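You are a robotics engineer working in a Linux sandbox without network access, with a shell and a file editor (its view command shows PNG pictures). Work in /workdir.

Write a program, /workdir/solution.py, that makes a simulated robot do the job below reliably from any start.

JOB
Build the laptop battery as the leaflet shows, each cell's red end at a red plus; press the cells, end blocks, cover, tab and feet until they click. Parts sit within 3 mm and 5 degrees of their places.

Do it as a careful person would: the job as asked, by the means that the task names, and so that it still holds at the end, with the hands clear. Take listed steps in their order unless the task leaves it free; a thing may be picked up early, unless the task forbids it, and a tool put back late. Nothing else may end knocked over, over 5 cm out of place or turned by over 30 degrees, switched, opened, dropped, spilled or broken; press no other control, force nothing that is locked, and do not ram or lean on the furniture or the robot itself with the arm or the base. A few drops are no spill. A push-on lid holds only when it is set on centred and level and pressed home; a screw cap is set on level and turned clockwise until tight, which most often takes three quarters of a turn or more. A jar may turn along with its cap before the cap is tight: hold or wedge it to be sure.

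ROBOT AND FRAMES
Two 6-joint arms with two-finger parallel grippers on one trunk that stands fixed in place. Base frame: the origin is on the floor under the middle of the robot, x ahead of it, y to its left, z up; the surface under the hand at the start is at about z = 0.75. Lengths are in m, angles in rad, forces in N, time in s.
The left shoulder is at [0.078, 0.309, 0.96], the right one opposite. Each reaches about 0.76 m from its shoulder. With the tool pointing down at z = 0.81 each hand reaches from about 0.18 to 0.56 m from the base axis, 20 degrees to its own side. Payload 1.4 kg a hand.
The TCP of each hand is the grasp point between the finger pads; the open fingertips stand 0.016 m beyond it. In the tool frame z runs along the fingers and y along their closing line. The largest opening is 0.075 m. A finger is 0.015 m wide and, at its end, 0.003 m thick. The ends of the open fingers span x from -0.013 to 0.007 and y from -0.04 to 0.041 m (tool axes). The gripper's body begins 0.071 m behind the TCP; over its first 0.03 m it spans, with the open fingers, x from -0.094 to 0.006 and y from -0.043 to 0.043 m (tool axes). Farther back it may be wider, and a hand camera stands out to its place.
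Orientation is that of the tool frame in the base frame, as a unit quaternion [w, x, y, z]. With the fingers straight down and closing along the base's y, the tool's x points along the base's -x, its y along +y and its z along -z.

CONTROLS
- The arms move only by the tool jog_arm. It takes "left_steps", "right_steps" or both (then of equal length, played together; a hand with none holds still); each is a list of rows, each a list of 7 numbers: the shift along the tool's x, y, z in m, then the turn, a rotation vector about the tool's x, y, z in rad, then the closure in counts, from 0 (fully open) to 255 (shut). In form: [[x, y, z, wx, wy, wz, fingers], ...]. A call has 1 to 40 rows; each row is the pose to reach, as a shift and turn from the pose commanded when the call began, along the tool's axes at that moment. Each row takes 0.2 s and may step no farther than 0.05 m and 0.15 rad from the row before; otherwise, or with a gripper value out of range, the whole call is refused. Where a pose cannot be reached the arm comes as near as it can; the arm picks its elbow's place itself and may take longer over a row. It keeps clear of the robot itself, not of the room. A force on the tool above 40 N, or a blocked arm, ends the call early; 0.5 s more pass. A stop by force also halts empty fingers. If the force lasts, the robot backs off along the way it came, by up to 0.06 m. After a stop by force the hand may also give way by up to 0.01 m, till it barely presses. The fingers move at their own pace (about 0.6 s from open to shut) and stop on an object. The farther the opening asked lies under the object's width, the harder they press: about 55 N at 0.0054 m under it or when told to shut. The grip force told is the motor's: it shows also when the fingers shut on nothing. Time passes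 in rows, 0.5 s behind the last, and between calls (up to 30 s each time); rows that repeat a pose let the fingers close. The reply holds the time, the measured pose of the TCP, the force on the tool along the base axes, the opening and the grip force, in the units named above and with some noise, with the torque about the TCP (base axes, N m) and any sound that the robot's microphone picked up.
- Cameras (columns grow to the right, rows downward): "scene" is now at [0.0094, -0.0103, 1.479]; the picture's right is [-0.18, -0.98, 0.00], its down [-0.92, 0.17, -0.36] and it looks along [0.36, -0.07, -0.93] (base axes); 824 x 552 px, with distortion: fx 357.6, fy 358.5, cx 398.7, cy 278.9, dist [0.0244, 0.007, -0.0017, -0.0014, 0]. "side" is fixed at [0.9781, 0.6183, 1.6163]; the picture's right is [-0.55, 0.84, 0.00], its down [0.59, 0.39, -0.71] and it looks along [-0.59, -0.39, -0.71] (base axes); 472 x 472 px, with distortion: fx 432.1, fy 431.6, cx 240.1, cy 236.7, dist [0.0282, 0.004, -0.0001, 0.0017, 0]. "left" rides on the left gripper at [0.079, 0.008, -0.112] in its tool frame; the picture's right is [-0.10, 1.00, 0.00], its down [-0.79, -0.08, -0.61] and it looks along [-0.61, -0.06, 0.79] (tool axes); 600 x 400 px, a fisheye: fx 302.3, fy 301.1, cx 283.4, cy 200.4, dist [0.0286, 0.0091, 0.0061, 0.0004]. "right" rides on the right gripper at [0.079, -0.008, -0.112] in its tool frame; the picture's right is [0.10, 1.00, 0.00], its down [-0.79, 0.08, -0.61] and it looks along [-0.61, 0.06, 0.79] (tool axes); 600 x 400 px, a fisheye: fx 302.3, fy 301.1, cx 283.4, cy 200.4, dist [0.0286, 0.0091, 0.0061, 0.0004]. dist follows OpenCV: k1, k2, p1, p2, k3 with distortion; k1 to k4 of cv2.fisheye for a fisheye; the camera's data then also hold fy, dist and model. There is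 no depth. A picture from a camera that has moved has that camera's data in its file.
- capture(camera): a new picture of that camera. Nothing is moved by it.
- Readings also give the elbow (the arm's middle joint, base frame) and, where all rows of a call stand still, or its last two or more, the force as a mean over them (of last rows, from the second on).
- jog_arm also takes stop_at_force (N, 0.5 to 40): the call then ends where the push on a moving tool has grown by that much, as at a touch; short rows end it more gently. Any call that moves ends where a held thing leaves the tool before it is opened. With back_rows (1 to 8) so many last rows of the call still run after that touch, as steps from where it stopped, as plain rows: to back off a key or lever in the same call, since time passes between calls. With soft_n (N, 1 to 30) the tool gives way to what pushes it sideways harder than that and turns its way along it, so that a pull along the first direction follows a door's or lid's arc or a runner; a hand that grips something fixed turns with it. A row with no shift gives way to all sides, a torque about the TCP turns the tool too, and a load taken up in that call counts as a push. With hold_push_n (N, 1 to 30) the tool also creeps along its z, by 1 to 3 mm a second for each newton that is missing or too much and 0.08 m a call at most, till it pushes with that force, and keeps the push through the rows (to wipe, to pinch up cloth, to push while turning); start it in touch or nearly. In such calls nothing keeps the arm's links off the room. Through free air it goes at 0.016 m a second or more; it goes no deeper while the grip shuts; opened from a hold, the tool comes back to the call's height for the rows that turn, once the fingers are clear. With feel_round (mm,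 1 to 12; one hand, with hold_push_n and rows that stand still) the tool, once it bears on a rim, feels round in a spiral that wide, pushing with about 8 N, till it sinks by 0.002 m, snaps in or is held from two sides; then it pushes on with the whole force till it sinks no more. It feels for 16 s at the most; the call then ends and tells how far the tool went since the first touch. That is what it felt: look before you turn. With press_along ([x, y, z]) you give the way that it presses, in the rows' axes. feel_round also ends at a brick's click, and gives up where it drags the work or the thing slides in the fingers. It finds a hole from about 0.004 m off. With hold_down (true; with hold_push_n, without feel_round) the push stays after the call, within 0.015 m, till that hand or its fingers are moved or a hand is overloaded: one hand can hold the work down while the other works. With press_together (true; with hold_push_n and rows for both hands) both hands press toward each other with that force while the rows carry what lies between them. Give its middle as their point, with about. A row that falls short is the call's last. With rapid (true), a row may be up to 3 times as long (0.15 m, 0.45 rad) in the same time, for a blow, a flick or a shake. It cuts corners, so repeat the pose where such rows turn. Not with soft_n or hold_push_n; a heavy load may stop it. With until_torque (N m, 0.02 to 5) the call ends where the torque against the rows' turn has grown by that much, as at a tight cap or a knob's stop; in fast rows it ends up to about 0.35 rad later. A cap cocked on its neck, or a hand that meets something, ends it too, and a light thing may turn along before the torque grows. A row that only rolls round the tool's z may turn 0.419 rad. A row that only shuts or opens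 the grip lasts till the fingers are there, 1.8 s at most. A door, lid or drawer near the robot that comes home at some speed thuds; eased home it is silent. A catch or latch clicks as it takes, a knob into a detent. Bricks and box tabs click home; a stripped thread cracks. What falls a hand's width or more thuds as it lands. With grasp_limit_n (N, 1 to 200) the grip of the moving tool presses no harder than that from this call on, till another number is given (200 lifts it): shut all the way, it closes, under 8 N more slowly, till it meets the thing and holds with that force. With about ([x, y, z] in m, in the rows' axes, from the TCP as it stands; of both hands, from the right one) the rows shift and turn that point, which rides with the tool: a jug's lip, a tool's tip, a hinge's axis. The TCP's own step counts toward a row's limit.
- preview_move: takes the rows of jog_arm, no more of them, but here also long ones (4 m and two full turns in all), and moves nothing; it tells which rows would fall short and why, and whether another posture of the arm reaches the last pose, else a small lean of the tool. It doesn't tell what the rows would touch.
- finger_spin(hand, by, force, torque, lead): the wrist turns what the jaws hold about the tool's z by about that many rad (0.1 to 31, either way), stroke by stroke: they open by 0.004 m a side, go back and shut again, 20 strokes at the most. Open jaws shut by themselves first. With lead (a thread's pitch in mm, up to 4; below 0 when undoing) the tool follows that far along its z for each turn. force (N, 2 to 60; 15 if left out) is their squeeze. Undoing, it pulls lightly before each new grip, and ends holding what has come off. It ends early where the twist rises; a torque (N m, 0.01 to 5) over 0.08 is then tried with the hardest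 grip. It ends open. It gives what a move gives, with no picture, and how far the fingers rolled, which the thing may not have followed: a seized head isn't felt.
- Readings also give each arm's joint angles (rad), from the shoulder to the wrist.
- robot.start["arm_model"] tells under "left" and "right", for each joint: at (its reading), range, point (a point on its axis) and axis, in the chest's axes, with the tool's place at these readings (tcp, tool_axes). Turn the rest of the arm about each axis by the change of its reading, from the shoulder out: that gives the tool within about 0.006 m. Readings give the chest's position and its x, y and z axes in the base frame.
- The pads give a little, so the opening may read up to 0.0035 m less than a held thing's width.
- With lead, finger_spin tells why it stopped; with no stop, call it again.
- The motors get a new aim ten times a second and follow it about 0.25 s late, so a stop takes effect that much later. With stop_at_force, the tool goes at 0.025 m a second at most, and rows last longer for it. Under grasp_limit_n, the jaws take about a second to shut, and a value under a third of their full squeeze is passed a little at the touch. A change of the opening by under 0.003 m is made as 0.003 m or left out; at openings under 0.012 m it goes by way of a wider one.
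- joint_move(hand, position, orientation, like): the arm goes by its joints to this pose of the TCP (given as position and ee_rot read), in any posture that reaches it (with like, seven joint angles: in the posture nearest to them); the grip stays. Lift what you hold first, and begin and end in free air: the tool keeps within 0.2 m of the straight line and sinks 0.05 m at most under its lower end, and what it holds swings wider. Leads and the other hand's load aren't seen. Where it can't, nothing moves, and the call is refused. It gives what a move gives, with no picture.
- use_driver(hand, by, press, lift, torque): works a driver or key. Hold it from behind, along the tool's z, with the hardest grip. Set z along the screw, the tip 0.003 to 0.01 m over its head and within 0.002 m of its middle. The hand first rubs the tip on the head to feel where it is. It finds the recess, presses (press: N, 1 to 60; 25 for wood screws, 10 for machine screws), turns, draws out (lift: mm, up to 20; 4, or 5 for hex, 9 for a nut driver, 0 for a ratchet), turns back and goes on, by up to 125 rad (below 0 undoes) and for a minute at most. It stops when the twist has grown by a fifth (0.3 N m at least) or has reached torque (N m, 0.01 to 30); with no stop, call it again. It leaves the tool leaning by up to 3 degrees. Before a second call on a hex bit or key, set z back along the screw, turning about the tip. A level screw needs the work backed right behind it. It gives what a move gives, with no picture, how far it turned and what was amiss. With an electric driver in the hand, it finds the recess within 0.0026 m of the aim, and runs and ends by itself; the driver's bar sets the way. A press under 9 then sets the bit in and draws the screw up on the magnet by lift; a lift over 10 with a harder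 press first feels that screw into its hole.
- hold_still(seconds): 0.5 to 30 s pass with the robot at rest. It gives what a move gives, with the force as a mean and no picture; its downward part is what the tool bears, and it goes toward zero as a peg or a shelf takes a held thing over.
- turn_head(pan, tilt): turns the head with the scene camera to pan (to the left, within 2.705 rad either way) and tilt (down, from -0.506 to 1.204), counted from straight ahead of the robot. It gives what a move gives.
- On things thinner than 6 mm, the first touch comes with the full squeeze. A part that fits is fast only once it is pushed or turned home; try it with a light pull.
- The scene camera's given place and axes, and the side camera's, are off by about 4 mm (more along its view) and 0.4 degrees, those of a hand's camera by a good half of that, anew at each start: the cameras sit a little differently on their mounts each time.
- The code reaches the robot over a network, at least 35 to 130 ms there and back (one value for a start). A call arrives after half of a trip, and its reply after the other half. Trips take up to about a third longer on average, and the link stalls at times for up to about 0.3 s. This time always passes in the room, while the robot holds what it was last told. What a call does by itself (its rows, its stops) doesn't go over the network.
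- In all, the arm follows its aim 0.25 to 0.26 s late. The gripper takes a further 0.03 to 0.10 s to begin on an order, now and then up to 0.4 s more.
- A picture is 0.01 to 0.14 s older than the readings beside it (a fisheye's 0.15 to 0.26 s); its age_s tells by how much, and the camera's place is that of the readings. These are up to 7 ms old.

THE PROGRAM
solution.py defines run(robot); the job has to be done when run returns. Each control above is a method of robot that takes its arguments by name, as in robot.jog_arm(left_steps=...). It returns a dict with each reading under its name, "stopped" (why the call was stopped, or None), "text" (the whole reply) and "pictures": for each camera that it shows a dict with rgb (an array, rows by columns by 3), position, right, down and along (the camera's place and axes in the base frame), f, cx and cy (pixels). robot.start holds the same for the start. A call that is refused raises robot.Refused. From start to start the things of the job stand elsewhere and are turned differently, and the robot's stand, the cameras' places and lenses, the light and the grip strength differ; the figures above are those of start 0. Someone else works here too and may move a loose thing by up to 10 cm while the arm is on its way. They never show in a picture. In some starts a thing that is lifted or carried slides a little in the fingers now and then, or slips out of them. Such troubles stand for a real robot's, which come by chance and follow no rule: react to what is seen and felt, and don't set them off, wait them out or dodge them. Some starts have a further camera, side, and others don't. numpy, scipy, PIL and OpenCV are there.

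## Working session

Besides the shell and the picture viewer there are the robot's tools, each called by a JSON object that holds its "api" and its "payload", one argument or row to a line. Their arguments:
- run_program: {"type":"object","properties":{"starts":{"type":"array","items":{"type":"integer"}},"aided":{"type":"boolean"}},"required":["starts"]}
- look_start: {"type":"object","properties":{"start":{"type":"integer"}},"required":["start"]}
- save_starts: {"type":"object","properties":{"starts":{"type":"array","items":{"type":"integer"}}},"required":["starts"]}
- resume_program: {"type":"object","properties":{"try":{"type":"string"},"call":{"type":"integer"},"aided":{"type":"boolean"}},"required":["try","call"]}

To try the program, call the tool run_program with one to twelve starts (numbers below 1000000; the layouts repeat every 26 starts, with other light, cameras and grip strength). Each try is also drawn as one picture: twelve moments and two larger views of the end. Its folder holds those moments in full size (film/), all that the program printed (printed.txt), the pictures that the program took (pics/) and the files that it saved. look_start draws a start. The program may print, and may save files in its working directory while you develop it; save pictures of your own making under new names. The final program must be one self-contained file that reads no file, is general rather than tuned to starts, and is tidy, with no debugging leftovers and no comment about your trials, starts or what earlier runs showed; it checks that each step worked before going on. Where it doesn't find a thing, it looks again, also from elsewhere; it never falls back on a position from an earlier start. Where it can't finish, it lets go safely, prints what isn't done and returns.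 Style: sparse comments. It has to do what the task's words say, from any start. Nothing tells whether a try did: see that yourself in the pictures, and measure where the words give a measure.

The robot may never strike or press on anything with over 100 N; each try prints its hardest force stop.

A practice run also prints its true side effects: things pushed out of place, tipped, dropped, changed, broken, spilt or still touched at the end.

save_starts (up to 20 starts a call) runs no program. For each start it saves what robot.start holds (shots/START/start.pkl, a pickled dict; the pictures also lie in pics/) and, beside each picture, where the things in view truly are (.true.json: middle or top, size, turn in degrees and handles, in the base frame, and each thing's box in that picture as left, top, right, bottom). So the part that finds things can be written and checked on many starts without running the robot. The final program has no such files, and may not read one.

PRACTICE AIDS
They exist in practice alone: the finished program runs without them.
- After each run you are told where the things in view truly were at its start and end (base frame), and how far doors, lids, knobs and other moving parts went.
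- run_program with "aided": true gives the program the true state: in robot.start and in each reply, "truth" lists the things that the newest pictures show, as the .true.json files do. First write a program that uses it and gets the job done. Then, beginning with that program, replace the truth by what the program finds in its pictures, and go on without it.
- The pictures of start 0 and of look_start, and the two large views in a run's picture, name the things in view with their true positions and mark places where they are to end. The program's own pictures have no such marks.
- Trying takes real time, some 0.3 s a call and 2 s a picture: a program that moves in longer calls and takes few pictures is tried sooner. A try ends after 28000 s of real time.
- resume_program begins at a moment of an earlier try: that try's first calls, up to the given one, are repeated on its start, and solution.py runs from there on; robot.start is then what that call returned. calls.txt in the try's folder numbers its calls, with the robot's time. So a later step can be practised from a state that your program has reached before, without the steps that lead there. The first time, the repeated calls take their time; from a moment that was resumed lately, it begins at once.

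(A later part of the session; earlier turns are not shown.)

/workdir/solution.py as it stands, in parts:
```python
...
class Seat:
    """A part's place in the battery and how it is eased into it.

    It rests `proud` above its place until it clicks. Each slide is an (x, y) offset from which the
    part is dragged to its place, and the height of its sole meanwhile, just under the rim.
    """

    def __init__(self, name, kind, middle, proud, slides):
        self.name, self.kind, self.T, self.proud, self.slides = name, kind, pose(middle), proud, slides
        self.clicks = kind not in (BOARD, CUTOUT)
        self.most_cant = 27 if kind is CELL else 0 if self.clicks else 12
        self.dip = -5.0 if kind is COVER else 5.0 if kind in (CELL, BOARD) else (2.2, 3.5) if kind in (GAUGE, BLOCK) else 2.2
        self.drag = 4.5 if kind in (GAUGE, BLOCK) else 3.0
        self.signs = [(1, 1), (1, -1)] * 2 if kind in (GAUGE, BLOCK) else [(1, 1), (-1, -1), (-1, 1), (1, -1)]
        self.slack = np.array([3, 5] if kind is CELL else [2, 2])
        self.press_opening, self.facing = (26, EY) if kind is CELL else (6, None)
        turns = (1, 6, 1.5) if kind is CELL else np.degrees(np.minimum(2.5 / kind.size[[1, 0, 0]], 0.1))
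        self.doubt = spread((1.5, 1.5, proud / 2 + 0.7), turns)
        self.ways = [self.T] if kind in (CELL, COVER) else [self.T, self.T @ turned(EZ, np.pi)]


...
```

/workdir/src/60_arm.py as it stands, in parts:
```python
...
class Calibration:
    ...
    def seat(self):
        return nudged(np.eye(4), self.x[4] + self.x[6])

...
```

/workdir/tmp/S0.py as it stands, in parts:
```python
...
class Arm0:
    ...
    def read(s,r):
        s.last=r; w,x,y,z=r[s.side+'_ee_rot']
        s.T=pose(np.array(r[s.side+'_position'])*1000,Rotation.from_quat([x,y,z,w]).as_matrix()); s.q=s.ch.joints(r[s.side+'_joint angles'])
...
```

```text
truly, at the start (base frame, m): red protection board middle [0.429, -0.423, 0.768], turned -89.0 degrees; yellow thermal cutout middle [0.511, -0.279, 0.769], turned -169.0 degrees; green round cell middle [0.53, 0.163, 0.771], turned 61.0 degrees; green round cell middle [0.52, 0.082, 0.769], turned 84.0 degrees; green round cell middle [0.588, 0.171, 0.769], turned 84.0 degrees; green round cell middle [0.578, 0.076, 0.769], turned -96.0 degrees; green round cell middle [0.638, 0.181, 0.771], turned -133.0 degrees; green round cell middle [0.636, 0.07, 0.769], turned -96.0 degrees; blue contact block middle [0.587, -0.445, 0.757], turned -110.0 degrees; white charge gauge middle [0.484, -0.442, 0.757], turned -119.0 degrees; black battery cover middle [0.502, -0.1, 0.768], turned -96.0 degrees; orange release tab middle [0.42, -0.188, 0.755], turned -128.0 degrees; grey battery foot middle [0.531, -0.386, 0.765], turned 109.0 degrees; grey battery foot middle [0.661, -0.207, 0.763], turned 126.0 degrees; battery leaflet middle [0.657, 0.47, 0.883], turned -76.0 degrees; battery mat board middle [0.56, -0.105, 0.758], turned -96.0 degrees
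truly, at the end (base frame, m): red protection board middle [0.429, -0.424, 0.768], turned -89.0 degrees; yellow thermal cutout middle [0.511, -0.279, 0.769], turned -169.0 degrees; green round cell middle [0.574, -0.158, 0.781], turned -90.0 degrees; green round cell middle [0.613, -0.161, 0.779], turned -83.0 degrees; green round cell middle [0.588, 0.171, 0.769], turned 84.0 degrees; green round cell middle [0.613, -0.021, 0.778], turned -93.0 degrees; green round cell middle [0.638, 0.181, 0.771], turned -133.0 degrees; green round cell middle [0.611, -0.09, 0.775], turned -92.0 degrees; blue contact block middle [0.59, -0.205, 0.774], turned -92.0 degrees; white charge gauge middle [0.597, 0.026, 0.779], turned -91.0 degrees; black battery cover middle [0.502, -0.099, 0.768], turned -96.0 degrees; orange release tab middle [0.42, -0.188, 0.755], turned -128.0 degrees; grey battery foot middle [0.531, -0.386, 0.765], turned 109.0 degrees; grey battery foot middle [0.662, -0.207, 0.762], turned 129.0 degrees
truly, parts that move: power button slides from 0 (shut) to 1 (open) mm: -0 at the start, -0 to -0 on the way, -0 at the end; f five key slides from 0 (shut) to 2 (open) mm: -0 at the start, -0 to -0 on the way, -0 at the end; louder button slides from 0 (shut) to 1 (open) mm: -0 at the start, -0 to -0 on the way, -0 at the end; quieter button slides from 0 (shut) to 1 (open) mm: -0 at the start, -0 to -0 on the way, -0 at the end; fan wheel turns from 0 (shut) to 360 (open) degrees: -0 at the start, -0 to -0 on the way, -0 at the end; f two key slides from 0 (shut) to 2 (open) mm: -0 at the start, -0 to -0 on the way, -0 at the end; f one key slides from 0 (shut) to 2 (open) mm: -0 at the start, -0 to -0 on the way, -0 at the end; f four key slides from 0 (shut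) to 2 (open) mm: -0 at the start, -0 to -0 on the way, -0 at the end
Trouble: something is in the way of the right hand
Trouble: the cell is not under the fingers
Trouble: the grasp of the cell failed
Trouble: the cell is not under the fingers
Trouble: the grasp of the cell failed
Trouble: something is in the way of the right hand
Trouble: something is in the way of the right hand
Trouble: the grasp of the cell failed
Trouble: the right arm stopped short: stopped in row 2 (right hand): the held thing left the tool; the commanded pose is now the measured one
Trouble: the right arm stopped short: stopped in row 1 (right hand): the held thing left the tool; the commanded pose is now the measured one
Trouble: something is in the way of the right hand
Trouble: the right arm stopped short: stopped in row 3 (right hand): the held thing left the tool; the commanded pose is now the measured one
Trouble: the cell is not under the fingers
Trouble: the right arm stopped short: stopped in row 1 (right hand): the held thing left the tool; the commanded pose is now the measured one
Trouble: the right arm stopped short: stopped in row 6 (right hand): the held thing left the tool; the commanded pose is now the measured one
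Not done: cell 3, cell 4, cell 5, cell 6, board, cutout, cover, left foot, right foot, tab
calls 429 sim s 783 MB 195 real s 815 cpu s 77

start 6: the program ran to its end; ended at 1077 s after 591 calls; force stops 0; side effects: none; picture: runs/028_start6/film.png
truly, at the start (base frame, m): red protection board middle [0.65, -0.256, 0.769], turned -64.0 degrees; yellow thermal cutout middle [0.512, -0.189, 0.769], turned -125.0 degrees; green round cell middle [0.449, 0.261, 0.769], turned -85.0 degrees; green round cell middle [0.429, 0.151, 0.77], turned 24.0 degrees; green round cell middle [0.507, 0.266, 0.769], turned 95.0 degrees; green round cell middle [0.515, 0.171, 0.769], turned -85.0 degrees; green round cell middle [0.607, 0.339, 0.766], turned 159.0 degrees; green round cell middle [0.573, 0.176, 0.769], turned -85.0 degrees; blue contact block middle [0.469, -0.241, 0.767], turned -5.0 degrees; white charge gauge middle [0.492, -0.348, 0.763], turned -170.0 degrees; black battery cover middle [0.473, -0.016, 0.768], turned -85.0 degrees; orange release tab middle [0.452, -0.365, 0.755], turned 81.0 degrees; grey battery foot middle [0.588, -0.24, 0.765], turned -97.0 degrees; grey battery foot middle [0.458, -0.293, 0.765], turned -83.0 degrees; battery leaflet middle [0.52, 0.576, 0.883], turned -65.0 degrees; battery mat board middle [0.531, -0.011, 0.758], turned -85.0 degrees
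truly, at the end (base frame, m): red protection board middle [0.648, -0.258, 0.769], turned -64.0 degrees; yellow thermal cutout middle [0.511, -0.19, 0.769], turned -125.0 degrees; green round cell middle [0.448, 0.26, 0.769], turned -85.0 degrees; green round cell middle [0.428, 0.151, 0.77], turned 24.0 degrees; green round cell middle [0.506, 0.265, 0.769], turned 95.0 degrees; green round cell middle [0.514, 0.17, 0.769], turned -85.0 degrees; green round cell middle [0.607, 0.339, 0.766], turned 159.0 degrees; green round cell middle [0.572, 0.174, 0.769], turned -85.0 degrees; blue contact block middle [0.472, -0.243, 0.767], turned -145.0 degrees; white charge gauge middle [0.559, 0.106, 0.773], turned 95.0 degrees; black battery cover middle [0.472, -0.017, 0.768], turned -85.0 degrees; orange release tab middle [0.452, -0.365, 0.755], turned 81.0 degrees; grey battery foot middle [0.586, -0.241, 0.765], turned -97.0 degrees; grey battery foot middle [0.456, -0.294, 0.765], turned -83.0 degrees; battery leaflet middle [0.52, 0.576, 0.883], turned -65.0 degrees
truly, parts that move: top key slides from 0 (shut) to 2 (open) mm: -0 at the start, -0 to -0 on the way, -0 at the end; brk key slides from 0 (shut) to 2 (open) mm: -0 at the start, -0 to -0 on the way, -0 at the end; f five key slides from 0 (shut) to 2 (open) mm: -0 at the start, -0 to -0 on the way, -0 at the end; f four key slides from 0 (shut) to 2 (open) mm: -0 at the start, -0 to -0 on the way, -0 at the end; louder button slides from 0 (shut) to 1 (open) mm: -0 at the start, -0 to -0 on the way, -0 at the end; quieter button slides from 0 (shut) to 1 (open) mm: -0 at the start, -0 to -0 on the way, -0 at the end; fan wheel turns from 0 (shut) to 360 (open) degrees: -0 at the start, -0 to -0 on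 the way, -0 at the end; f two key slides from 0 (shut) to 2 (open) mm: -0 at the start, -0 to -0 on the way, -0 at the end
Trouble: the gauge is not where it was
Trouble: the contact block does not go in
Trouble: the contact block does not go in
Trouble: the contact block does not go in
Trouble: the contact block does not go in
Trouble: the contact block does not go in
Trouble: the contact block does not go in
Trouble: the contact block does not go in
Trouble: the contact block does not go in
Trouble: the contact block does not go in
Trouble: the contact block does not go in
Not done: contact block, cell 1, cell 2, cell 3, cell 4, cell 5, cell 6, board, cutout, cover, left foot, right foot, tab
calls 591 sim s 1077 MB 155 real s 1289 cpu s 89

start 9: the program ran to its end; ended at 1358 s after 737 calls; force stops 1, the hardest at 40 N; side effects: none; picture: runs/028_start9/film.png
truly, at the start (base frame, m): red protection board middle [0.377, -0.221, 0.759], turned -84.0 degrees; yellow thermal cutout middle [0.476, -0.419, 0.754], turned 168.0 degrees; green round cell middle [0.45, 0.195, 0.769], turned -90.0 degrees; green round cell middle [0.449, 0.099, 0.769], turned 90.0 degrees; green round cell middle [0.508, 0.194, 0.769], turned 90.0 degrees; green round cell middle [0.507, 0.098, 0.769], turned -90.0 degrees; green round cell middle [0.566, 0.194, 0.769], turned -90.0 degrees; green round cell middle [0.583, 0.152, 0.769], turned 4.0 degrees; blue contact block middle [0.496, -0.318, 0.767], turned -12.0 degrees; white charge gauge middle [0.499, -0.465, 0.757], turned -88.0 degrees; black battery cover middle [0.448, -0.083, 0.768], turned -90.0 degrees; orange release tab middle [0.393, -0.363, 0.762], turned 135.0 degrees; grey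 battery foot middle [0.624, -0.359, 0.755], turned 3.0 degrees; grey battery foot middle [0.617, -0.177, 0.762], turned -99.0 degrees; battery leaflet middle [0.55, 0.501, 0.883], turned -70.0 degrees; battery mat board middle [0.506, -0.084, 0.758], turned -90.0 degrees
truly, at the end (base frame, m): red protection board middle [0.377, -0.221, 0.759], turned -84.0 degrees; yellow thermal cutout middle [0.476, -0.419, 0.754], turned 168.0 degrees; green round cell middle [0.542, -0.083, 0.774], turned -91.0 degrees; green round cell middle [0.541, -0.152, 0.774], turned -90.0 degrees; green round cell middle [0.508, -0.083, 0.785], turned -91.0 degrees; green round cell middle [0.543, -0.014, 0.774], turned -91.0 degrees; green round cell middle [0.507, 0.101, 0.769], turned -90.0 degrees; green round cell middle [0.508, -0.014, 0.779], turned -91.0 degrees; blue contact block middle [0.524, -0.199, 0.777], turned -91.0 degrees; white charge gauge middle [0.526, 0.032, 0.777], turned -91.0 degrees; black battery cover middle [0.447, -0.083, 0.768], turned -90.0 degrees; orange release tab middle [0.389, -0.363, 0.761], turned 135.0 degrees; grey battery foot middle [0.624, -0.359, 0.755], turned 3.0 degrees; grey battery foot middle [0.62, -0.177, 0.761], turned -92.0 degrees; battery leaflet middle [0.55, 0.501, 0.883], turned -70.0 degrees
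truly, parts that move: top key slides from 0 (shut) to 2 (open) mm: -0 at the start, -0 to -0 on the way, -0 at the end; f five key slides from 0 (shut) to 2 (open) mm: -0 at the start, -0 to -0 on the way, -0 at the end; f four key slides from 0 (shut) to 2 (open) mm: -0 at the start, -0 to -0 on the way, -0 at the end; louder button slides from 0 (shut) to 1 (open) mm: -0 at the start, -0 to -0 on the way, -0 at the end; quieter button slides from 0 (shut) to 1 (open) mm: -0 at the start, -0 to -0 on the way, -0 at the end; fan wheel turns from 0 (shut) to 360 (open) degrees: -0 at the start, -0 to -0 on the way, -0 at the end; f two key slides from 0 (shut) to 2 (open) mm: -0 at the start, -0 to -0 on the way, -0 at the end; f one key slides from 0 (shut) to 2 (open) mm: -0 at the start, -0 to -0 on the way, -0 at the end
Trouble: the gauge does not go in
Trouble: the gauge does not go in
Trouble: the cell 2 is not seated
Trouble: the grasp of the cell failed
Trouble: the grasp of the cell failed
Trouble: the cell 3 is not seated
Trouble: the cell 5 is not seated
Trouble: the cell 5 does not go in
Trouble: the cell 5 does not go in
Trouble: the cell 5 does not go in
Trouble: the cell 5 is not seated
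Trouble: the cell is not where it was
Trouble: the cell is not under the fingers
Trouble: the left arm stopped short: stopped in row 5 (left hand): the held thing left the tool; the commanded pose is now the measured one
Trouble: the cell is not where it was
Trouble: the cell 5 does not go in
Not done: cell 5, cell 6, board, cutout, cover, left foot, right foot, tab
calls 737 sim s 1358 MB 184 real s 1618 cpu s 121

start 21: the program ran to its end; ended at 1178 s after 634 calls; force stops 0; side effects: none; picture: runs/028_start21/film.png
truly, at the start (base frame, m): red protection board middle [0.576, -0.393, 0.769], turned 39.0 degrees; yellow thermal cutout middle [0.389, -0.276, 0.765], turned 178.0 degrees; green round cell middle [0.432, 0.188, 0.769], turned 81.0 degrees; green round cell middle [0.461, 0.059, 0.769], turned 87.0 degrees; green round cell middle [0.523, 0.152, 0.769], turned 87.0 degrees; green round cell middle [0.519, 0.057, 0.769], turned -93.0 degrees; green round cell middle [0.61, 0.179, 0.769], turned -43.0 degrees; green round cell middle [0.598, 0.065, 0.769], turned 109.0 degrees; blue contact block middle [0.375, -0.463, 0.757], turned 61.0 degrees; white charge gauge middle [0.389, -0.168, 0.762], turned -89.0 degrees; black battery cover middle [0.453, -0.123, 0.768], turned -93.0 degrees; orange release tab middle [0.392, -0.362, 0.763], turned 22.0 degrees; grey battery foot middle [0.514, -0.481, 0.755], turned -157.0 degrees; grey battery foot middle [0.402, -0.325, 0.765], turned 176.0 degrees; battery leaflet middle [0.576, 0.458, 0.883], turned -73.0 degrees; battery mat board middle [0.511, -0.125, 0.758], turned -93.0 degrees
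truly, at the end (base frame, m): red protection board middle [0.553, -0.097, 0.772], turned 87.0 degrees; yellow thermal cutout middle [0.548, -0.194, 0.772], turned 86.0 degrees; green round cell middle [0.565, -0.196, 0.772], turned -93.0 degrees; green round cell middle [0.568, -0.127, 0.772], turned -92.0 degrees; green round cell middle [0.534, -0.126, 0.772], turned -92.0 degrees; green round cell middle [0.572, -0.058, 0.772], turned -92.0 degrees; green round cell middle [0.537, -0.057, 0.772], turned -92.0 degrees; green round cell middle [0.531, -0.194, 0.772], turned -92.0 degrees; blue contact block middle [0.546, -0.242, 0.773], turned 87.0 degrees; white charge gauge middle [0.556, -0.011, 0.773], turned 89.0 degrees; black battery cover middle [0.551, -0.126, 0.779], turned -92.0 degrees; orange release tab middle [0.564, -0.127, 0.79], turned 88.0 degrees; grey battery foot middle [0.555, -0.044, 0.79], turned -93.0 degrees; grey battery foot middle [0.548, -0.208, 0.79], turned -93.0 degrees; battery leaflet middle [0.576, 0.458, 0.883], turned -73.0 degrees
truly, parts that move: power button slides from 0 (shut) to 1 (open) mm: -0 at the start, -0 to -0 on the way, -0 at the end; f five key slides from 0 (shut) to 2 (open) mm: -0 at the start, -0 to -0 on the way, -0 at the end; louder button slides from 0 (shut) to 1 (open) mm: -0 at the start, -0 to -0 on the way, -0 at the end; quieter button slides from 0 (shut) to 1 (open) mm: -0 at the start, -0 to -0 on the way, -0 at the end; f two key slides from 0 (shut) to 2 (open) mm: -0 at the start, -0 to -0 on the way, -0 at the end; f one key slides from 0 (shut) to 2 (open) mm: -0 at the start, -0 to -0 on the way, -0 at the end; fan wheel turns from 0 (shut) to 360 (open) degrees: -0 at the start,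 -0 to -0 on the way, -0 at the end; num key slides from 0 (shut) to 2 (open) mm: -0 at the start, -0 to -0 on the way, -0 at the end
Trouble: the cell 2 is not seated
Trouble: the cell 2 does not go in
Trouble: the cell 3 is not seated
Trouble: the cell 4 is not seated
Trouble: the cell 4 does not go in
The battery is built.
calls 634 sim s 1178 MB 189 real s 1304 cpu s 111

start 22: the program ran to its end; ended at 923 s after 490 calls; force stops 0; side effects: none; picture: runs/028_start22/film.png
truly, at the start (base frame, m): red protection board middle [0.615, -0.104, 0.76], turned -100.0 degrees; yellow thermal cutout middle [0.381, -0.328, 0.769], turned -17.0 degrees; green round cell middle [0.518, 0.155, 0.769], turned -111.0 degrees; green round cell middle [0.474, 0.082, 0.769], turned 81.0 degrees; green round cell middle [0.546, 0.168, 0.769], turned 81.0 degrees; green round cell middle [0.531, 0.073, 0.769], turned -99.0 degrees; green round cell middle [0.603, 0.159, 0.769], turned -99.0 degrees; green round cell middle [0.588, 0.064, 0.769], turned -99.0 degrees; blue contact block middle [0.484, -0.48, 0.757], turned -83.0 degrees; white charge gauge middle [0.567, -0.437, 0.763], turned 86.0 degrees; black battery cover middle [0.445, -0.098, 0.768], turned -99.0 degrees; orange release tab middle [0.361, -0.263, 0.761], turned -145.0 degrees; grey battery foot middle [0.337, -0.457, 0.755], turned -166.0 degrees; grey battery foot middle [0.407, -0.468, 0.755], turned 71.0 degrees; battery mat board middle [0.502, -0.107, 0.758], turned -99.0 degrees; grey battery shell middle [0.542, -0.113, 0.768], turned -99.0 degrees
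truly, at the end (base frame, m): red protection board middle [0.547, -0.083, 0.772], turned -99.0 degrees; yellow thermal cutout middle [0.53, -0.18, 0.772], turned -99.0 degrees; green round cell middle [0.548, -0.183, 0.772], turned -99.0 degrees; green round cell middle [0.513, -0.178, 0.772], turned -99.0 degrees; green round cell middle [0.524, -0.11, 0.772], turned -99.0 degrees; green round cell middle [0.569, -0.047, 0.772], turned -99.0 degrees; green round cell middle [0.535, -0.041, 0.772], turned -100.0 degrees; green round cell middle [0.559, -0.115, 0.772], turned -100.0 degrees; blue contact block middle [0.523, -0.226, 0.773], turned 81.0 degrees; white charge gauge middle [0.56, 0.002, 0.773], turned 81.0 degrees; black battery cover middle [0.541, -0.112, 0.779], turned -99.0 degrees; orange release tab middle [0.554, -0.114, 0.79], turned -99.0 degrees; grey battery foot middle [0.554, -0.031, 0.79], turned -99.0 degrees; grey battery foot middle [0.529, -0.193, 0.79], turned 81.0 degrees; battery leaflet middle [0.633, 0.465, 0.883], turned -79.0 degrees
truly, parts that move: f five key slides from 0 (shut) to 2 (open) mm: -0 at the start, -0 to -0 on the way, -0 at the end; f four key slides from 0 (shut) to 2 (open) mm: -0 at the start, -0 to -0 on the way, -0 at the end; louder button slides from 0 (shut) to 1 (open) mm: -0 at the start, -0 to -0 on the way, -0 at the end; quieter button slides from 0 (shut) to 1 (open) mm: -0 at the start, -0 to -0 on the way, -0 at the end; fan wheel turns from 0 (shut) to 360 (open) degrees: -0 at the start, -0 to -0 on the way, -0 at the end; f one key slides from 0 (shut) to 2 (open) mm: -0 at the start, -0 to -0 on the way, -0 at the end; power button slides from 0 (shut) to 1 (open) mm: -0 at the start,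 -0 to -0 on the way, -0 at the end; f six key slides from 0 (shut) to 2 (open) mm: -0 at the start, -0 to -0 on the way, -0 at the end
Trouble: the gauge is not where it was
Trouble: the cell 2 is not seated
Trouble: the cell is not under the fingers
Trouble: the grasp of the board failed
Trouble: there is no way to grasp the board
The battery is built.
calls 490 sim s 923 MB 184 real s 1026 cpu s 108

start 13: the program ran to its end; ended at 627 s after 324 calls; force stops 0; side effects: none; picture: runs/028_start13/film.png
truly, at the start (base frame, m): red protection board middle [0.441, -0.541, 0.759], turned -13.0 degrees; yellow thermal cutout middle [0.291, -0.457, 0.759], turned -31.0 degrees; green round cell middle [0.493, 0.079, 0.769], turned -103.0 degrees; green round cell middle [0.471, -0.014, 0.769], turned 76.0 degrees; green round cell middle [0.518, 0.074, 0.769], turned -91.0 degrees; green round cell middle [0.527, -0.028, 0.769], turned -104.0 degrees; green round cell middle [0.658, 0.121, 0.759], turned 145.0 degrees; green round cell middle [0.583, -0.041, 0.769], turned -104.0 degrees; blue contact block middle [0.423, -0.577, 0.757], turned 122.0 degrees; white charge gauge middle [0.493, -0.519, 0.767], turned -6.0 degrees; black battery cover middle [0.387, -0.265, 0.768], turned 63.0 degrees; orange release tab middle [0.351, -0.468, 0.765], turned 170.0 degrees; grey battery foot middle [0.307, -0.544, 0.755], turned -17.0 degrees; grey battery foot middle [0.57, -0.275, 0.765], turned 3.0 degrees; battery leaflet middle [0.66, 0.36, 0.883], turned -83.0 degrees; battery mat board middle [0.484, -0.205, 0.758], turned -104.0 degrees
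truly, at the end (base frame, m): red protection board middle [0.441, -0.541, 0.759], turned -13.0 degrees; yellow thermal cutout middle [0.291, -0.457, 0.759], turned -31.0 degrees; green round cell middle [0.505, -0.209, 0.772], turned -104.0 degrees; green round cell middle [0.539, -0.217, 0.772], turned -104.0 degrees; green round cell middle [0.522, -0.142, 0.772], turned -103.0 degrees; green round cell middle [0.555, -0.15, 0.772], turned -104.0 degrees; green round cell middle [0.658, 0.121, 0.759], turned 145.0 degrees; green round cell middle [0.523, -0.284, 0.772], turned -103.0 degrees; blue contact block middle [0.495, -0.325, 0.773], turned 76.0 degrees; white charge gauge middle [0.549, -0.101, 0.773], turned 77.0 degrees; black battery cover middle [0.387, -0.265, 0.768], turned 63.0 degrees; orange release tab middle [0.351, -0.467, 0.765], turned 170.0 degrees; grey battery foot middle [0.307, -0.544, 0.755], turned -17.0 degrees; grey battery foot middle [0.57, -0.275, 0.765], turned 3.0 degrees; battery mat board middle [0.484, -0.204, 0.758], turned -104.0 degrees; grey battery shell middle [0.522, -0.213, 0.768], turned -104.0 degrees
truly, parts that move: f five key slides from 0 (shut) to 2 (open) mm: -0 at the start, -0 to -0 on the way, -0 at the end; f six key slides from 0 (shut) to 2 (open) mm: -0 at the start, -0 to -0 on the way, -0 at the end; power button slides from 0 (shut) to 1 (open) mm: -0 at the start, -0 to -0 on the way, -0 at the end; louder button slides from 0 (shut) to 1 (open) mm: -0 at the start, -0 to -0 on the way, -0 at the end; quieter button slides from 0 (shut) to 1 (open) mm: -0 at the start, -0 to -0 on the way, -0 at the end; fan wheel turns from 0 (shut) to 360 (open) degrees: -0 at the start, -0 to -0 on the way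, -0 at the end; f one key slides from 0 (shut) to 2 (open) mm: -0 at the start, -0 to -0 on the way, -0 at the end; f two key slides from 0 (shut) to 2 (open) mm: -0 at the start, -0 to -0 on the way, -0 at the end
Trouble: the cell 1 is not seated
Trouble: the cell 2 is not seated
Trouble: there is no way to grasp the cell
Trouble: there is no way to grasp the cell
Trouble: there is no way to grasp the cell
Trouble: there is no way to grasp the cell
Trouble: there is no way to grasp the cell
Trouble: there is no way to grasp the cell
Trouble: there is no way to grasp the cell
Trouble: there is no way to grasp the cell
Trouble: there is no way to grasp the cell
Trouble: there is no way to grasp the cell
Not done: cell 6, board, cutout, cover, left foot, right foot, tab
calls 324 sim s 627 MB 202 real s 731 cpu s 76

start 16: the program ran to its end; ended at 1227 s after 626 calls; force stops 1, the hardest at 40 N; side effects: none; picture: runs/028_start16/film.png
truly, at the start (base frame, m): red protection board middle [0.336, -0.251, 0.769], turned 55.0 degrees; yellow thermal cutout middle [0.446, -0.278, 0.765], turned 131.0 degrees; green round cell middle [0.334, 0.232, 0.769], turned -15.0 degrees; green round cell middle [0.355, 0.142, 0.769], turned 78.0 degrees; green round cell middle [0.398, 0.227, 0.769], turned -86.0 degrees; green round cell middle [0.44, 0.137, 0.769], turned 95.0 degrees; green round cell middle [0.489, 0.213, 0.769], turned -102.0 degrees; green round cell middle [0.505, 0.126, 0.769], turned 106.0 degrees; blue contact block middle [0.449, -0.19, 0.767], turned 143.0 degrees; white charge gauge middle [0.277, -0.237, 0.767], turned -111.0 degrees; black battery cover middle [0.318, -0.036, 0.768], turned -102.0 degrees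; orange release tab middle [0.193, -0.388, 0.755], turned -77.0 degrees; grey battery foot middle [0.46, -0.25, 0.758], turned 130.0 degrees; grey battery foot middle [0.258, -0.384, 0.755], turned -107.0 degrees; battery mat board middle [0.375, -0.048, 0.758], turned -102.0 degrees; grey battery shell middle [0.414, -0.056, 0.768], turned -102.0 degrees
truly, at the end (base frame, m): red protection board middle [0.42, -0.026, 0.772], turned 78.0 degrees; yellow thermal cutout middle [0.4, -0.122, 0.772], turned -102.0 degrees; green round cell middle [0.383, -0.119, 0.772], turned -102.0 degrees; green round cell middle [0.431, -0.059, 0.772], turned -101.0 degrees; green round cell middle [0.444, 0.009, 0.772], turned -101.0 degrees; green round cell middle [0.397, -0.052, 0.772], turned -102.0 degrees; green round cell middle [0.411, 0.016, 0.773], turned -101.0 degrees; green round cell middle [0.417, -0.126, 0.772], turned -102.0 degrees; blue contact block middle [0.391, -0.169, 0.773], turned -101.0 degrees; white charge gauge middle [0.437, 0.058, 0.773], turned -100.0 degrees; black battery cover middle [0.414, -0.055, 0.779], turned -101.0 degrees; orange release tab middle [0.193, -0.388, 0.755], turned -77.0 degrees; grey battery foot middle [0.398, -0.136, 0.79], turned -101.0 degrees; grey battery foot middle [0.43, 0.025, 0.79], turned -100.0 degrees; battery leaflet middle [0.533, 0.517, 0.883], turned -82.0 degrees; copper heat sink middle [0.529, -0.318, 0.766], turned -104.0 degrees
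truly, parts that move: power button slides from 0 (shut) to 1 (open) mm: -0 at the start, -0 to -0 on the way, -0 at the end; f five key slides from 0 (shut) to 2 (open) mm: -0 at the start, -0 to -0 on the way, -0 at the end; louder button slides from 0 (shut) to 1 (open) mm: -0 at the start, -0 to -0 on the way, -0 at the end; quieter button slides from 0 (shut) to 1 (open) mm: -0 at the start, -0 to -0 on the way, -0 at the end; fan wheel turns from 0 (shut) to 360 (open) degrees: -0 at the start, -0 to -0 on the way, -0 at the end; f one key slides from 0 (shut) to 2 (open) mm: -0 at the start, -0 to -0 on the way, -0 at the end; f two key slides from 0 (shut) to 2 (open) mm: -0 at the start, -0 to -0 on the way, -0 at the end; front left heat sink screw turns from 0 (shut) to 2320 (open) degrees: 0 at the start, 0 to 0 on the way, 0 at the end
Trouble: the cell 1 is not seated
Trouble: the cell 1 is not seated
Trouble: the left arm stopped short: stopped in row 4 (left hand): the held thing left the tool; the commanded pose is now the measured one
Trouble: the cell 3 is not seated
Trouble: the grasp of the cell failed
Trouble: the cell 3 is not seated
Trouble: the cell 4 is not seated
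Trouble: the grasp of the cell failed
Trouble: the cell 5 is not seated
Trouble: the foot is not where it was
Trouble: the foot is not where it was
Trouble: there is no way to grasp the tab
Trouble: there is no way to grasp the tab
Trouble: there is no way to grasp the tab
Trouble: there is no way to grasp the tab
Trouble: there is no way to grasp the tab
Trouble: there is no way to grasp the tab
Trouble: there is no way to grasp the tab
Trouble: there is no way to grasp the tab
Trouble: there is no way to grasp the tab
Trouble: there is no way to grasp the tab
Not done: tab
calls 626 sim s 1227 MB 182 real s 1342 cpu s 136

start 5: the program ran to its end; ended at 867 s after 475 calls; force stops 2, the hardest at 40 N; side effects: none; picture: runs/028_start5/film.png
truly, at the start (base frame, m): red protection board middle [0.478, -0.289, 0.769], turned -88.0 degrees; yellow thermal cutout middle [0.284, -0.038, 0.754], turned 44.0 degrees; green round cell middle [0.349, 0.224, 0.769], turned -90.0 degrees; green round cell middle [0.349, 0.128, 0.769], turned 90.0 degrees; green round cell middle [0.407, 0.224, 0.769], turned 90.0 degrees; green round cell middle [0.407, 0.128, 0.769], turned -90.0 degrees; green round cell middle [0.465, 0.224, 0.769], turned -90.0 degrees; green round cell middle [0.465, 0.128, 0.769], turned -90.0 degrees; blue contact block middle [0.301, -0.382, 0.765], turned 163.0 degrees; white charge gauge middle [0.405, -0.394, 0.757], turned -80.0 degrees; black battery cover middle [0.349, -0.054, 0.768], turned -90.0 degrees; orange release tab middle [0.336, -0.262, 0.765], turned -91.0 degrees; grey battery foot middle [0.502, -0.413, 0.755], turned 66.0 degrees; grey battery foot middle [0.289, -0.201, 0.755], turned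 178.0 degrees; battery mat board middle [0.407, -0.054, 0.758], turned -90.0 degrees; grey battery shell middle [0.447, -0.054, 0.768], turned -90.0 degrees
truly, at the end (base frame, m): red protection board middle [0.446, -0.024, 0.772], turned -90.0 degrees; yellow thermal cutout middle [0.447, -0.121, 0.772], turned 90.0 degrees; green round cell middle [0.464, -0.122, 0.772], turned -90.0 degrees; green round cell middle [0.429, -0.053, 0.772], turned -90.0 degrees; green round cell middle [0.43, 0.016, 0.772], turned -90.0 degrees; green round cell middle [0.464, 0.016, 0.772], turned -90.0 degrees; green round cell middle [0.429, -0.122, 0.772], turned -90.0 degrees; green round cell middle [0.464, -0.053, 0.772], turned -90.0 degrees; blue contact block middle [0.446, -0.169, 0.773], turned -90.0 degrees; white charge gauge middle [0.447, 0.062, 0.773], turned 90.0 degrees; black battery cover middle [0.447, -0.053, 0.779], turned -90.0 degrees; orange release tab middle [0.46, -0.053, 0.79], turned -89.0 degrees; grey battery foot middle [0.447, 0.029, 0.79], turned 92.0 degrees; grey battery foot middle [0.446, -0.135, 0.79], turned -90.0 degrees; battery leaflet middle [0.455, 0.536, 0.883], turned -67.0 degrees; top key middle [0.567, 0.304, 0.774], slid to -0.0 (shut 0.0, open 0.002)
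truly, parts that move: top key slides from 0 (shut) to 2 (open) mm: -0 at the start, -0 to -0 on the way, -0 at the end; pgup key slides from 0 (shut) to 2 (open) mm: -0 at the start, -0 to -0 on the way, -0 at the end; f five key slides from 0 (shut) to 2 (open) mm: -0 at the start, -0 to -0 on the way, -0 at the end; f four key slides from 0 (shut) to 2 (open) mm: -0 at the start, -0 to -0 on the way, -0 at the end; louder button slides from 0 (shut) to 1 (open) mm: -0 at the start, -0 to -0 on the way, -0 at the end; quieter button slides from 0 (shut) to 1 (open) mm: -0 at the start, -0 to -0 on the way, -0 at the end; fan wheel turns from 0 (shut) to 360 (open) degrees: -0 at the start, -0 to -0 on the way, -0 at the end; front right heat sink screw turns from 0 (shut) to 2320 (open) degrees: 0 at the start, 0 to 0 on the way, 0 at the end
Trouble: the cell 3 is not seated
Trouble: the cell 5 is not seated
The battery is built.
calls 475 sim s 867 MB 173 real s 990 cpu s 81

start 15: the program ran to its end; ended at 1028 s after 567 calls; force stops 0; side effects: none; picture: runs/028_start15/film.png
truly, at the start (base frame, m): red protection board middle [0.584, -0.135, 0.769], turned 100.0 degrees; yellow thermal cutout middle [0.615, 0.061, 0.754], turned -73.0 degrees; green round cell middle [0.368, 0.359, 0.769], turned -77.0 degrees; green round cell middle [0.39, 0.266, 0.769], turned 103.0 degrees; green round cell middle [0.424, 0.373, 0.769], turned 103.0 degrees; green round cell middle [0.446, 0.279, 0.769], turned -77.0 degrees; green round cell middle [0.481, 0.386, 0.769], turned -77.0 degrees; green round cell middle [0.503, 0.292, 0.769], turned -77.0 degrees; blue contact block middle [0.495, -0.189, 0.767], turned -71.0 degrees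; white charge gauge middle [0.554, -0.251, 0.757], turned 169.0 degrees; black battery cover middle [0.431, 0.089, 0.768], turned -77.0 degrees; orange release tab middle [0.447, -0.151, 0.765], turned -78.0 degrees; grey battery foot middle [0.457, -0.225, 0.765], turned 103.0 degrees; grey battery foot middle [0.385, -0.026, 0.755], turned -83.0 degrees; battery mat board middle [0.488, 0.102, 0.758], turned -77.0 degrees; grey battery shell middle [0.527, 0.111, 0.768], turned -77.0 degrees
truly, at the end (base frame, m): red protection board middle [0.52, 0.14, 0.772], turned -77.0 degrees; yellow thermal cutout middle [0.543, 0.045, 0.772], turned -76.0 degrees; green round cell middle [0.559, 0.048, 0.772], turned -76.0 degrees; green round cell middle [0.51, 0.107, 0.772], turned -77.0 degrees; green round cell middle [0.494, 0.174, 0.772], turned -77.0 degrees; green round cell middle [0.543, 0.115, 0.772], turned -76.0 degrees; green round cell middle [0.525, 0.04, 0.772], turned -78.0 degrees; green round cell middle [0.528, 0.182, 0.772], turned -77.0 degrees; blue contact block middle [0.553, -0.001, 0.773], turned -77.0 degrees; white charge gauge middle [0.5, 0.224, 0.773], turned 103.0 degrees; black battery cover middle [0.527, 0.111, 0.779], turned -77.0 degrees; orange release tab middle [0.539, 0.114, 0.79], turned -77.0 degrees; grey battery foot middle [0.545, 0.031, 0.79], turned 103.0 degrees; grey battery foot middle [0.508, 0.191, 0.79], turned -77.0 degrees; battery leaflet middle [0.393, 0.681, 0.883], turned -57.0 degrees; top key middle [0.562, 0.487, 0.774], slid to -0.0 (shut 0.0, open 0.002)
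truly, parts that move: top key slides from 0 (shut) to 2 (open) mm: -0 at the start, -0 to -0 on the way, -0 at the end; num key slides from 0 (shut) to 2 (open) mm: -0 at the start, -0 to -0 on the way, -0 at the end; f five key slides from 0 (shut) to 2 (open) mm: -0 at the start, -0 to -0 on the way, -0 at the end; f four key slides from 0 (shut) to 2 (open) mm: -0 at the start, -0 to -0 on the way, -0 at the end; louder button slides from 0 (shut) to 1 (open) mm: -0 at the start, -0 to -0 on the way, -0 at the end; quieter button slides from 0 (shut) to 1 (open) mm: -0 at the start, -0 to -0 on the way, -0 at the end; fan wheel turns from 0 (shut) to 360 (open) degrees: -0 at the start, -0 to -0 on the way, -0 at the end; f two key slides from 0 (shut) to 2 (open) mm: -0 at the start, -0 to -0 on the way, -0 at the end
Trouble: the cell 1 is not seated
Trouble: the cell 2 is not seated
Trouble: the cell 4 is not seated
Trouble: the cell 6 is not seated
Trouble: the grasp of the cell failed
Trouble: the right hand cannot reach
Trouble: the tab is not where it was
The battery is built.
calls 567 sim s 1028 MB 188 real s 1130 cpu s 103
```

```bash
cd /workdir; cp solution.py tmp/sol028.py
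for s in 15 5 13 22 44; do echo "== $s"; grep -B14 "TROUBLE the cell . is not seated" runs/028_start$s/dbg.txt | grep -E "eased|in seat|refine|press|touch" | tr -d '[]' | sed 's/refine cell/rf/; s/eased in/ea/' | cut -c1-130; done
```

```text
== 15
113 ea 1.0 1.0 -0.9 -0.2 -0.0 0.0 -0.5 -0.0  -70.1 16.5 19.0 0.0 -0.5 -0.0 TRUE -69.0 17.0 19.0 y0 t1
118 rf 0.60/162 True -70.1 17.6 17.8 -0.0 0.1 0.4 TRUE -69.0 17.0 19.0 y0 t1
118 in seat -0.5 0.8 5.8 -0.0 0.1 0.5 
120 touch 1.1 -0.3 -0.1 0.0 0.1 -0.0 
121 press 14 0.9 6.4 -15.6 1.1 0.3 0.1  
122 press 20 1.7 6.3 -0.8 1.2 0.1 0.0  
123 press 26 1.6 6.5 -0.0 1.2 -0.0 0.1  
124 press 31 2.0 6.2 -0.1 1.3 -0.2 0.0  
125 press 36 1.7 6.4 -0.0 1.3 -0.2 0.1  
147 ea 1.0 1.0 -0.3 -0.0 -0.2 0.0 -0.5 -0.1  -0.7 16.6 18.8 6.0 -0.5 -0.1 TRUE -0.3 16.5 19.0 y0 t8
152 rf 0.47/166 True -1.2 17.7 18.1 -0.0 0.3 0.7 TRUE -0.3 16.5 19.0 y0 t8
152 in seat -0.5 0.9 6.1 -0.0 0.3 0.7 
154 touch 0.1 -1.6 0.2 -0.1 0.2 -0.0 
155 press 14 0.4 7.3 -14.5 1.3 0.2 0.4  
156 press 20 -0.8 9.0 -1.5 1.6 0.1 0.6  
157 press 26 -0.8 9.1 -0.1 1.5 0.0 0.6  
158 press 31 -0.6 8.9 0.0 1.6 -0.0 0.5  
159 press 36 -0.7 9.0 -0.1 1.7 -0.1 0.6  
205 ea 1.0 1.0 -0.4 -0.4 -0.5 -0.1 -0.6 -0.1  -70.3 -18.3 18.6 -0.1 -0.6 -0.2 TRUE -68.8 -18.0 19.0 y0 t2
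210 rf 0.48/169 True -70.2 -17.0 18.3 -0.0 -0.5 0.3 TRUE -68.8 -18.0 19.0 y0 t2
210 in seat -0.3 0.9 6.3 -0.0 -0.5 0.3 
212 touch 0.9 -0.3 -0.6 0.1 0.0 0.1 
213 press 14 1.1 6.7 -14.3 1.1 0.3 0.1  
214 press 20 1.3 7.5 -1.1 1.3 0.2 0.1  
215 press 26 1.3 7.4 -0.1 1.4 0.0 0.0  
216 press 31 2.0 6.7 0.2 1.5 0.0 -0.2  
217 press 36 1.0 7.4 0.2 1.4 0.1 -0.1  
263 ea 1.0 1.0 -0.6 0.1 0.2 -0.5 -5.8 -1.1  67.6 -17.7 19.2 11.5 -5.8 -1.1 TRUE 68.7 -17.9 19.0 y-1 t8
269 rf 0.42/172 True 68.0 -16.7 18.5 -0.0 -6.9 0.2 TRUE 68.7 -17.9 19.0 y-1 t8
269 in seat -0.3 1.3 6.4 -0.0 -6.9 0.2 
== 5
150 ea 1.0 1.0 0.2 -0.1 -0.4 0.0 -0.6 -0.1  68.6 16.8 18.6 6.0 -0.6 -0.1 TRUE 68.0 17.0 19.0 y0 t7
159 rf 0.60/166 True 68.2 18.1 17.2 -0.0 -0.0 -0.1 TRUE 68.0 17.0 19.0 y0 t7
159 in seat -0.4 1.4 5.2 -0.0 -0.0 -0.1 
161 touch 1.2 -0.1 1.5 0.1 0.0 -0.0 
162 press 14 -0.1 7.3 -14.7 1.2 -0.2 -0.2  
163 press 20 -0.7 7.8 -0.8 1.5 -0.3 -0.1  
164 press 26 -0.3 7.9 -0.0 1.4 -0.3 -0.2  
165 press 31 -0.6 7.7 -0.1 1.5 -0.1 -0.1  
166 press 36 -0.8 7.4 -0.2 1.5 -0.1 -0.1  
215 ea 1.0 1.0 0.2 0.0 -0.3 -0.1 -0.5 -0.1  -0.8 -17.7 18.7 5.9 -0.5 -0.1 TRUE -1.0 -18.0 19.0 y0 t3
220 rf 0.54/173 True -0.9 -16.9 18.2 -0.1 -0.1 0.1 TRUE -1.0 -18.0 19.0 y0 t3
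220 in seat -0.2 1.0 6.2 -0.1 -0.1 0.1 
222 touch -0.8 0.6 0.7 -0.0 -0.1 0.2 
223 press 14 -3.1 9.5 -17.6 1.5 0.9 0.8  
224 press 20 -2.8 10.1 -1.6 1.8 0.7 0.4  
225 press 26 -2.8 10.0 -0.2 1.8 0.7 0.2  
226 press 31 -2.5 10.1 0.2 1.9 0.6 0.3  
227 press 36 -2.5 10.1 0.1 2.1 0.6 0.3  
== 13
89 ea 1.0 1.0 -2.1 0.3 -1.6 -0.2 -0.3 0.0  -70.5 16.8 17.4 -0.2 -0.3 0.0 TRUE -69.6 15.8 18.0 y1 t6
94 rf 0.46/172 True -69.9 17.4 17.2 0.0 -0.6 0.1 TRUE -69.6 15.8 18.0 y1 t6
94 in seat -0.5 0.8 5.2 0.0 -0.6 0.1 
96 touch -1.1 0.4 0.2 0.2 -0.2 0.1 
97 press 14 0.6 7.9 -15.1 1.3 -0.1 -0.3  
98 press 20 1.1 8.9 -0.6 1.6 0.0 -0.4  
99 press 26 0.9 8.8 0.0 1.5 -0.0 -0.5  
100 press 31 1.1 9.1 0.1 1.3 -0.1 -0.5  
101 press 36 1.0 9.1 0.2 1.1 -0.1 -0.5  
126 ea 1.0 1.0 -2.0 0.2 0.2 -0.5 -3.9 0.1  -2.6 17.1 19.2 -0.5 -3.9 0.1 TRUE -1.7 16.3 18.0 y0 t13
131 rf 0.53/159 True -1.1 18.0 16.4 -0.0 -5.9 0.1 TRUE -1.7 16.3 18.0 y0 t13
131 in seat -0.4 0.9 4.4 -0.0 -5.9 -0.0 
== 22
125 ea 1.0 1.0 -1.8 0.2 0.1 -1.0 1.4 -0.1  -2.3 17.0 19.1 -1.0 1.4 -0.1 TRUE -0.9 16.6 19.0 y0 t15
130 rf 0.43/173 True -1.0 18.2 18.0 0.0 1.2 0.1 TRUE -0.9 16.6 19.0 y0 t15
130 in seat -0.3 1.3 6.1 0.0 1.2 0.1 
132 touch -0.9 0.0 0.6 0.0 -0.1 -0.0 
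133 press 14 -1.1 8.7 -15.4 1.1 -0.0 -0.4  
134 press 20 1.3 14.2 -11.5 2.2 0.1 -0.7  
135 press 26 1.4 14.6 -0.4 2.5 0.0 -0.5  
136 press 31 1.0 14.3 -0.1 2.8 0.1 -0.6  
137 press 36 1.3 14.6 -0.0 2.8 0.1 -0.7  
== 44
144 ea 1.0 1.0 -0.1 -0.3 0.2 0.1 -1.3 -0.4  -0.7 17.3 19.1 6.1 -1.3 -0.5 TRUE -0.0 17.3 19.0 y0 t155
149 rf 0.45/168 True -0.7 18.0 18.9 0.1 -1.5 -0.1 TRUE -0.0 17.3 19.0 y0 t155
149 in seat -0.3 0.8 6.9 0.1 -1.5 0.0 
151 touch 2.8 -1.9 -0.5 -0.1 -0.1 -0.2 
152 press 14 -0.4 -16.5 -18.6 -3.6 1.5 -1.2  
153 press 20 -0.3 -15.7 -1.8 -3.3 1.7 -1.0  
154 press 26 -0.2 -15.2 -0.2 -3.2 1.7 -0.7  
155 press 31 -0.1 -15.2 -0.1 -2.9 1.4 -0.6  
```

```bash
cd /workdir; cat > tmp/c5.py <<'E'
import sys,glob,re
num=lambda l:[float(x) for x in re.findall(r'-?\d+\.\d',l)]
for d in sorted(sum((glob.glob('runs/'+a+'*') for a in sys.argv[1:]),[])):
    L=open(d+'/dbg.txt').read().splitlines(); o=[];seat=''
    for i,l in enumerate(L):
        w=l.split()
        if w[1]=='=====': seat=''.join(w[2:])
        if w[1]=='touch' and seat.startswith('cell'):
            P=[]
            for m in L[i+1:]:
                if m.split()[1]!='press': break
                P.append(m)
            if not P: continue
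            ok='snap' in P[-1]; v=num(P[0]); t=num(l)
            s=f"c{seat[4]} {len(P) if ok else 'X'} t{t[1]:.0f} {v[1]:.0f},{v[2]:.0f}"
            if not ok:
                n=[m for m in L[i+1:i+14] if m.split()[1]=='refine']
                if n: u=num(n[0].split('[',1)[1]); s+=f" >y{u[1]} z{u[2]} p{u[4]}"+(f" T{u[7]},{u[8]}" if len(u)>8 else '')
            o.append(s)
    print(d[14:],' | '.join(o))
E
python3 tmp/c5.py 028
```

```text
13 c1 X t0 8,-15 >y15.5 z15.2 p0.3 T15.8,15.0 | c1 1 t-3 -3,-4 | c2 1 t0 -3,-6 | c3 1 t-1 -3,-7 | c4 1 t-2 -2,-4 | c5 1 t-1 -1,-6
15 c1 X t-0 6,-16 >y17.3 z16.0 p0.6 T16.0,17.0 | c1 1 t-1 -1,-5 | c2 X t-2 7,-14 >y16.5 z16.7 p0.4 T16.5,17.0 | c2 1 t-0 -2,-5 | c3 1 t-1 8,-16 | c4 X t-0 7,-14 >y-17.8 z16.8 p1.0 T-18.0,17.0 | c4 1 t-0 -2,-5 | c5 1 t-1 1,-6 | c6 1 t-2 -10,-10
16 c1 X t1 5,-16 >y17.1 z17.2 p0.0 T15.8,18.0 | c1 X t2 6,-12 >y17.8 z15.3 p-1.5 T15.8,18.0 | c1 X t1 7,-15 >y14.3 z16.7 p0.3 T15.8,14.0 | c1 1 t-3 -0,-2 | c2 1 t-2 -2,-6 | c3 X t-1 7,-16 >y17.5 z14.6 p1.0 T16.3,16.0 | c3 1 t-1 0,-4 | c4 X t2 7,-15 >y-17.0 z16.8 p0.1 T-19.1,18.0 | c4 X t-1 6,-13 >y-16.8 z13.3 p-1.5 T-19.1,16.0 | c5 X t-1 7,-15 >y-18.7 z15.8 p0.3 T-18.6,15.0 | c5 1 t-1 -0,-3 | c6 1 t-2 -3,-7
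21 c1 1 t-2 -16,-19 | c2 1 t-1 -8,-8 | c3 X t-0 9,-15 >y15.4 z15.1 p1.4 T16.6,14.0 | c3 1 t-2 -3,-4 | c4 1 t-2 -6,-8 | c5 1 t-3 -4,-6 | c6 1 t-0 -3,-7
22 c1 1 t2 0,-5 | c2 X t0 9,-15 >y17.5 z16.4 p0.8 T15.7,17.0 | c2 1 t-1 9,-14 | c3 1 t-2 -7,-7 | c4 1 t-4 -14,-19 | c5 1 t-1 -4,-7 | c6 1 t-2 -2,-6
30 c1 X t-0 8,-15 >y15.8 z16.2 p-0.8 T17.2,16.0 | c1 1 t-2 -4,-5 | c2 2 t-2 12,-20 | c3 1 t-1 12,-14 | c4 X t0 7,-14 >y-17.6 z17.6 p0.2 T-17.7,18.0 | c4 X t-1 7,-14 >y-14.8 z9.3 p-3.9 T-17.7,15.0 | c4 1 t-1 -1,-2 | c6 1 t-1 12,-18
37 
44 c1 1 t0 -13,-13 | c2 X t-2 -16,-19 >y19.8 z14.2 p0.5 T17.2,14.0 | c2 1 t-2 8,-10 | c3 1 t-1 -6,-8 | c4 1 t-3 -10,-10 | c5 2 t0 9,-16 | c6 1 t-1 -13,-11
45 c1 1 t-2 3,-18 | c2 1 t-1 1,-5
5 c1 1 t-1 -1,-5 | c3 X t-0 7,-15 >y17.3 z15.9 p-0.6 T16.0,17.0 | c3 1 t-1 -2,-5 | c4 1 t-0 0,-6 | c5 X t1 10,-18 >y-17.3 z17.1 p-0.2 T-18.0,18.0 | c6 1 t-1 -3,-7
6 
9 c1 1 t-2 -17,-19 | c2 X t4 8,-18 >y17.7 z16.8 p1.6 T16.0,18.0 | c2 X t2 9,-20 >y20.4 z11.9 p1.9 T17.0,16.0 | c2 X t-2 7,-13 >y17.3 z12.4 p-1.1 T17.0,14.0 | c2 1 t-1 6,-10 | c3 X t-0 10,-21 >y17.4 z16.2 p0.0 T16.0,17.0 | c3 1 t-3 -2,-5 | c4 1 t-3 -12,-12 | c5 X t5 4,-10 >y-17.0 z17.6 p-0.7 T-18.0,18.0 | c5 X t4 4,-12 >y-14.5 z13.9 p2.7 T-18.0,18.0 | c5 X t1 -0,-13 | c5 X t1 -0,-14
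```

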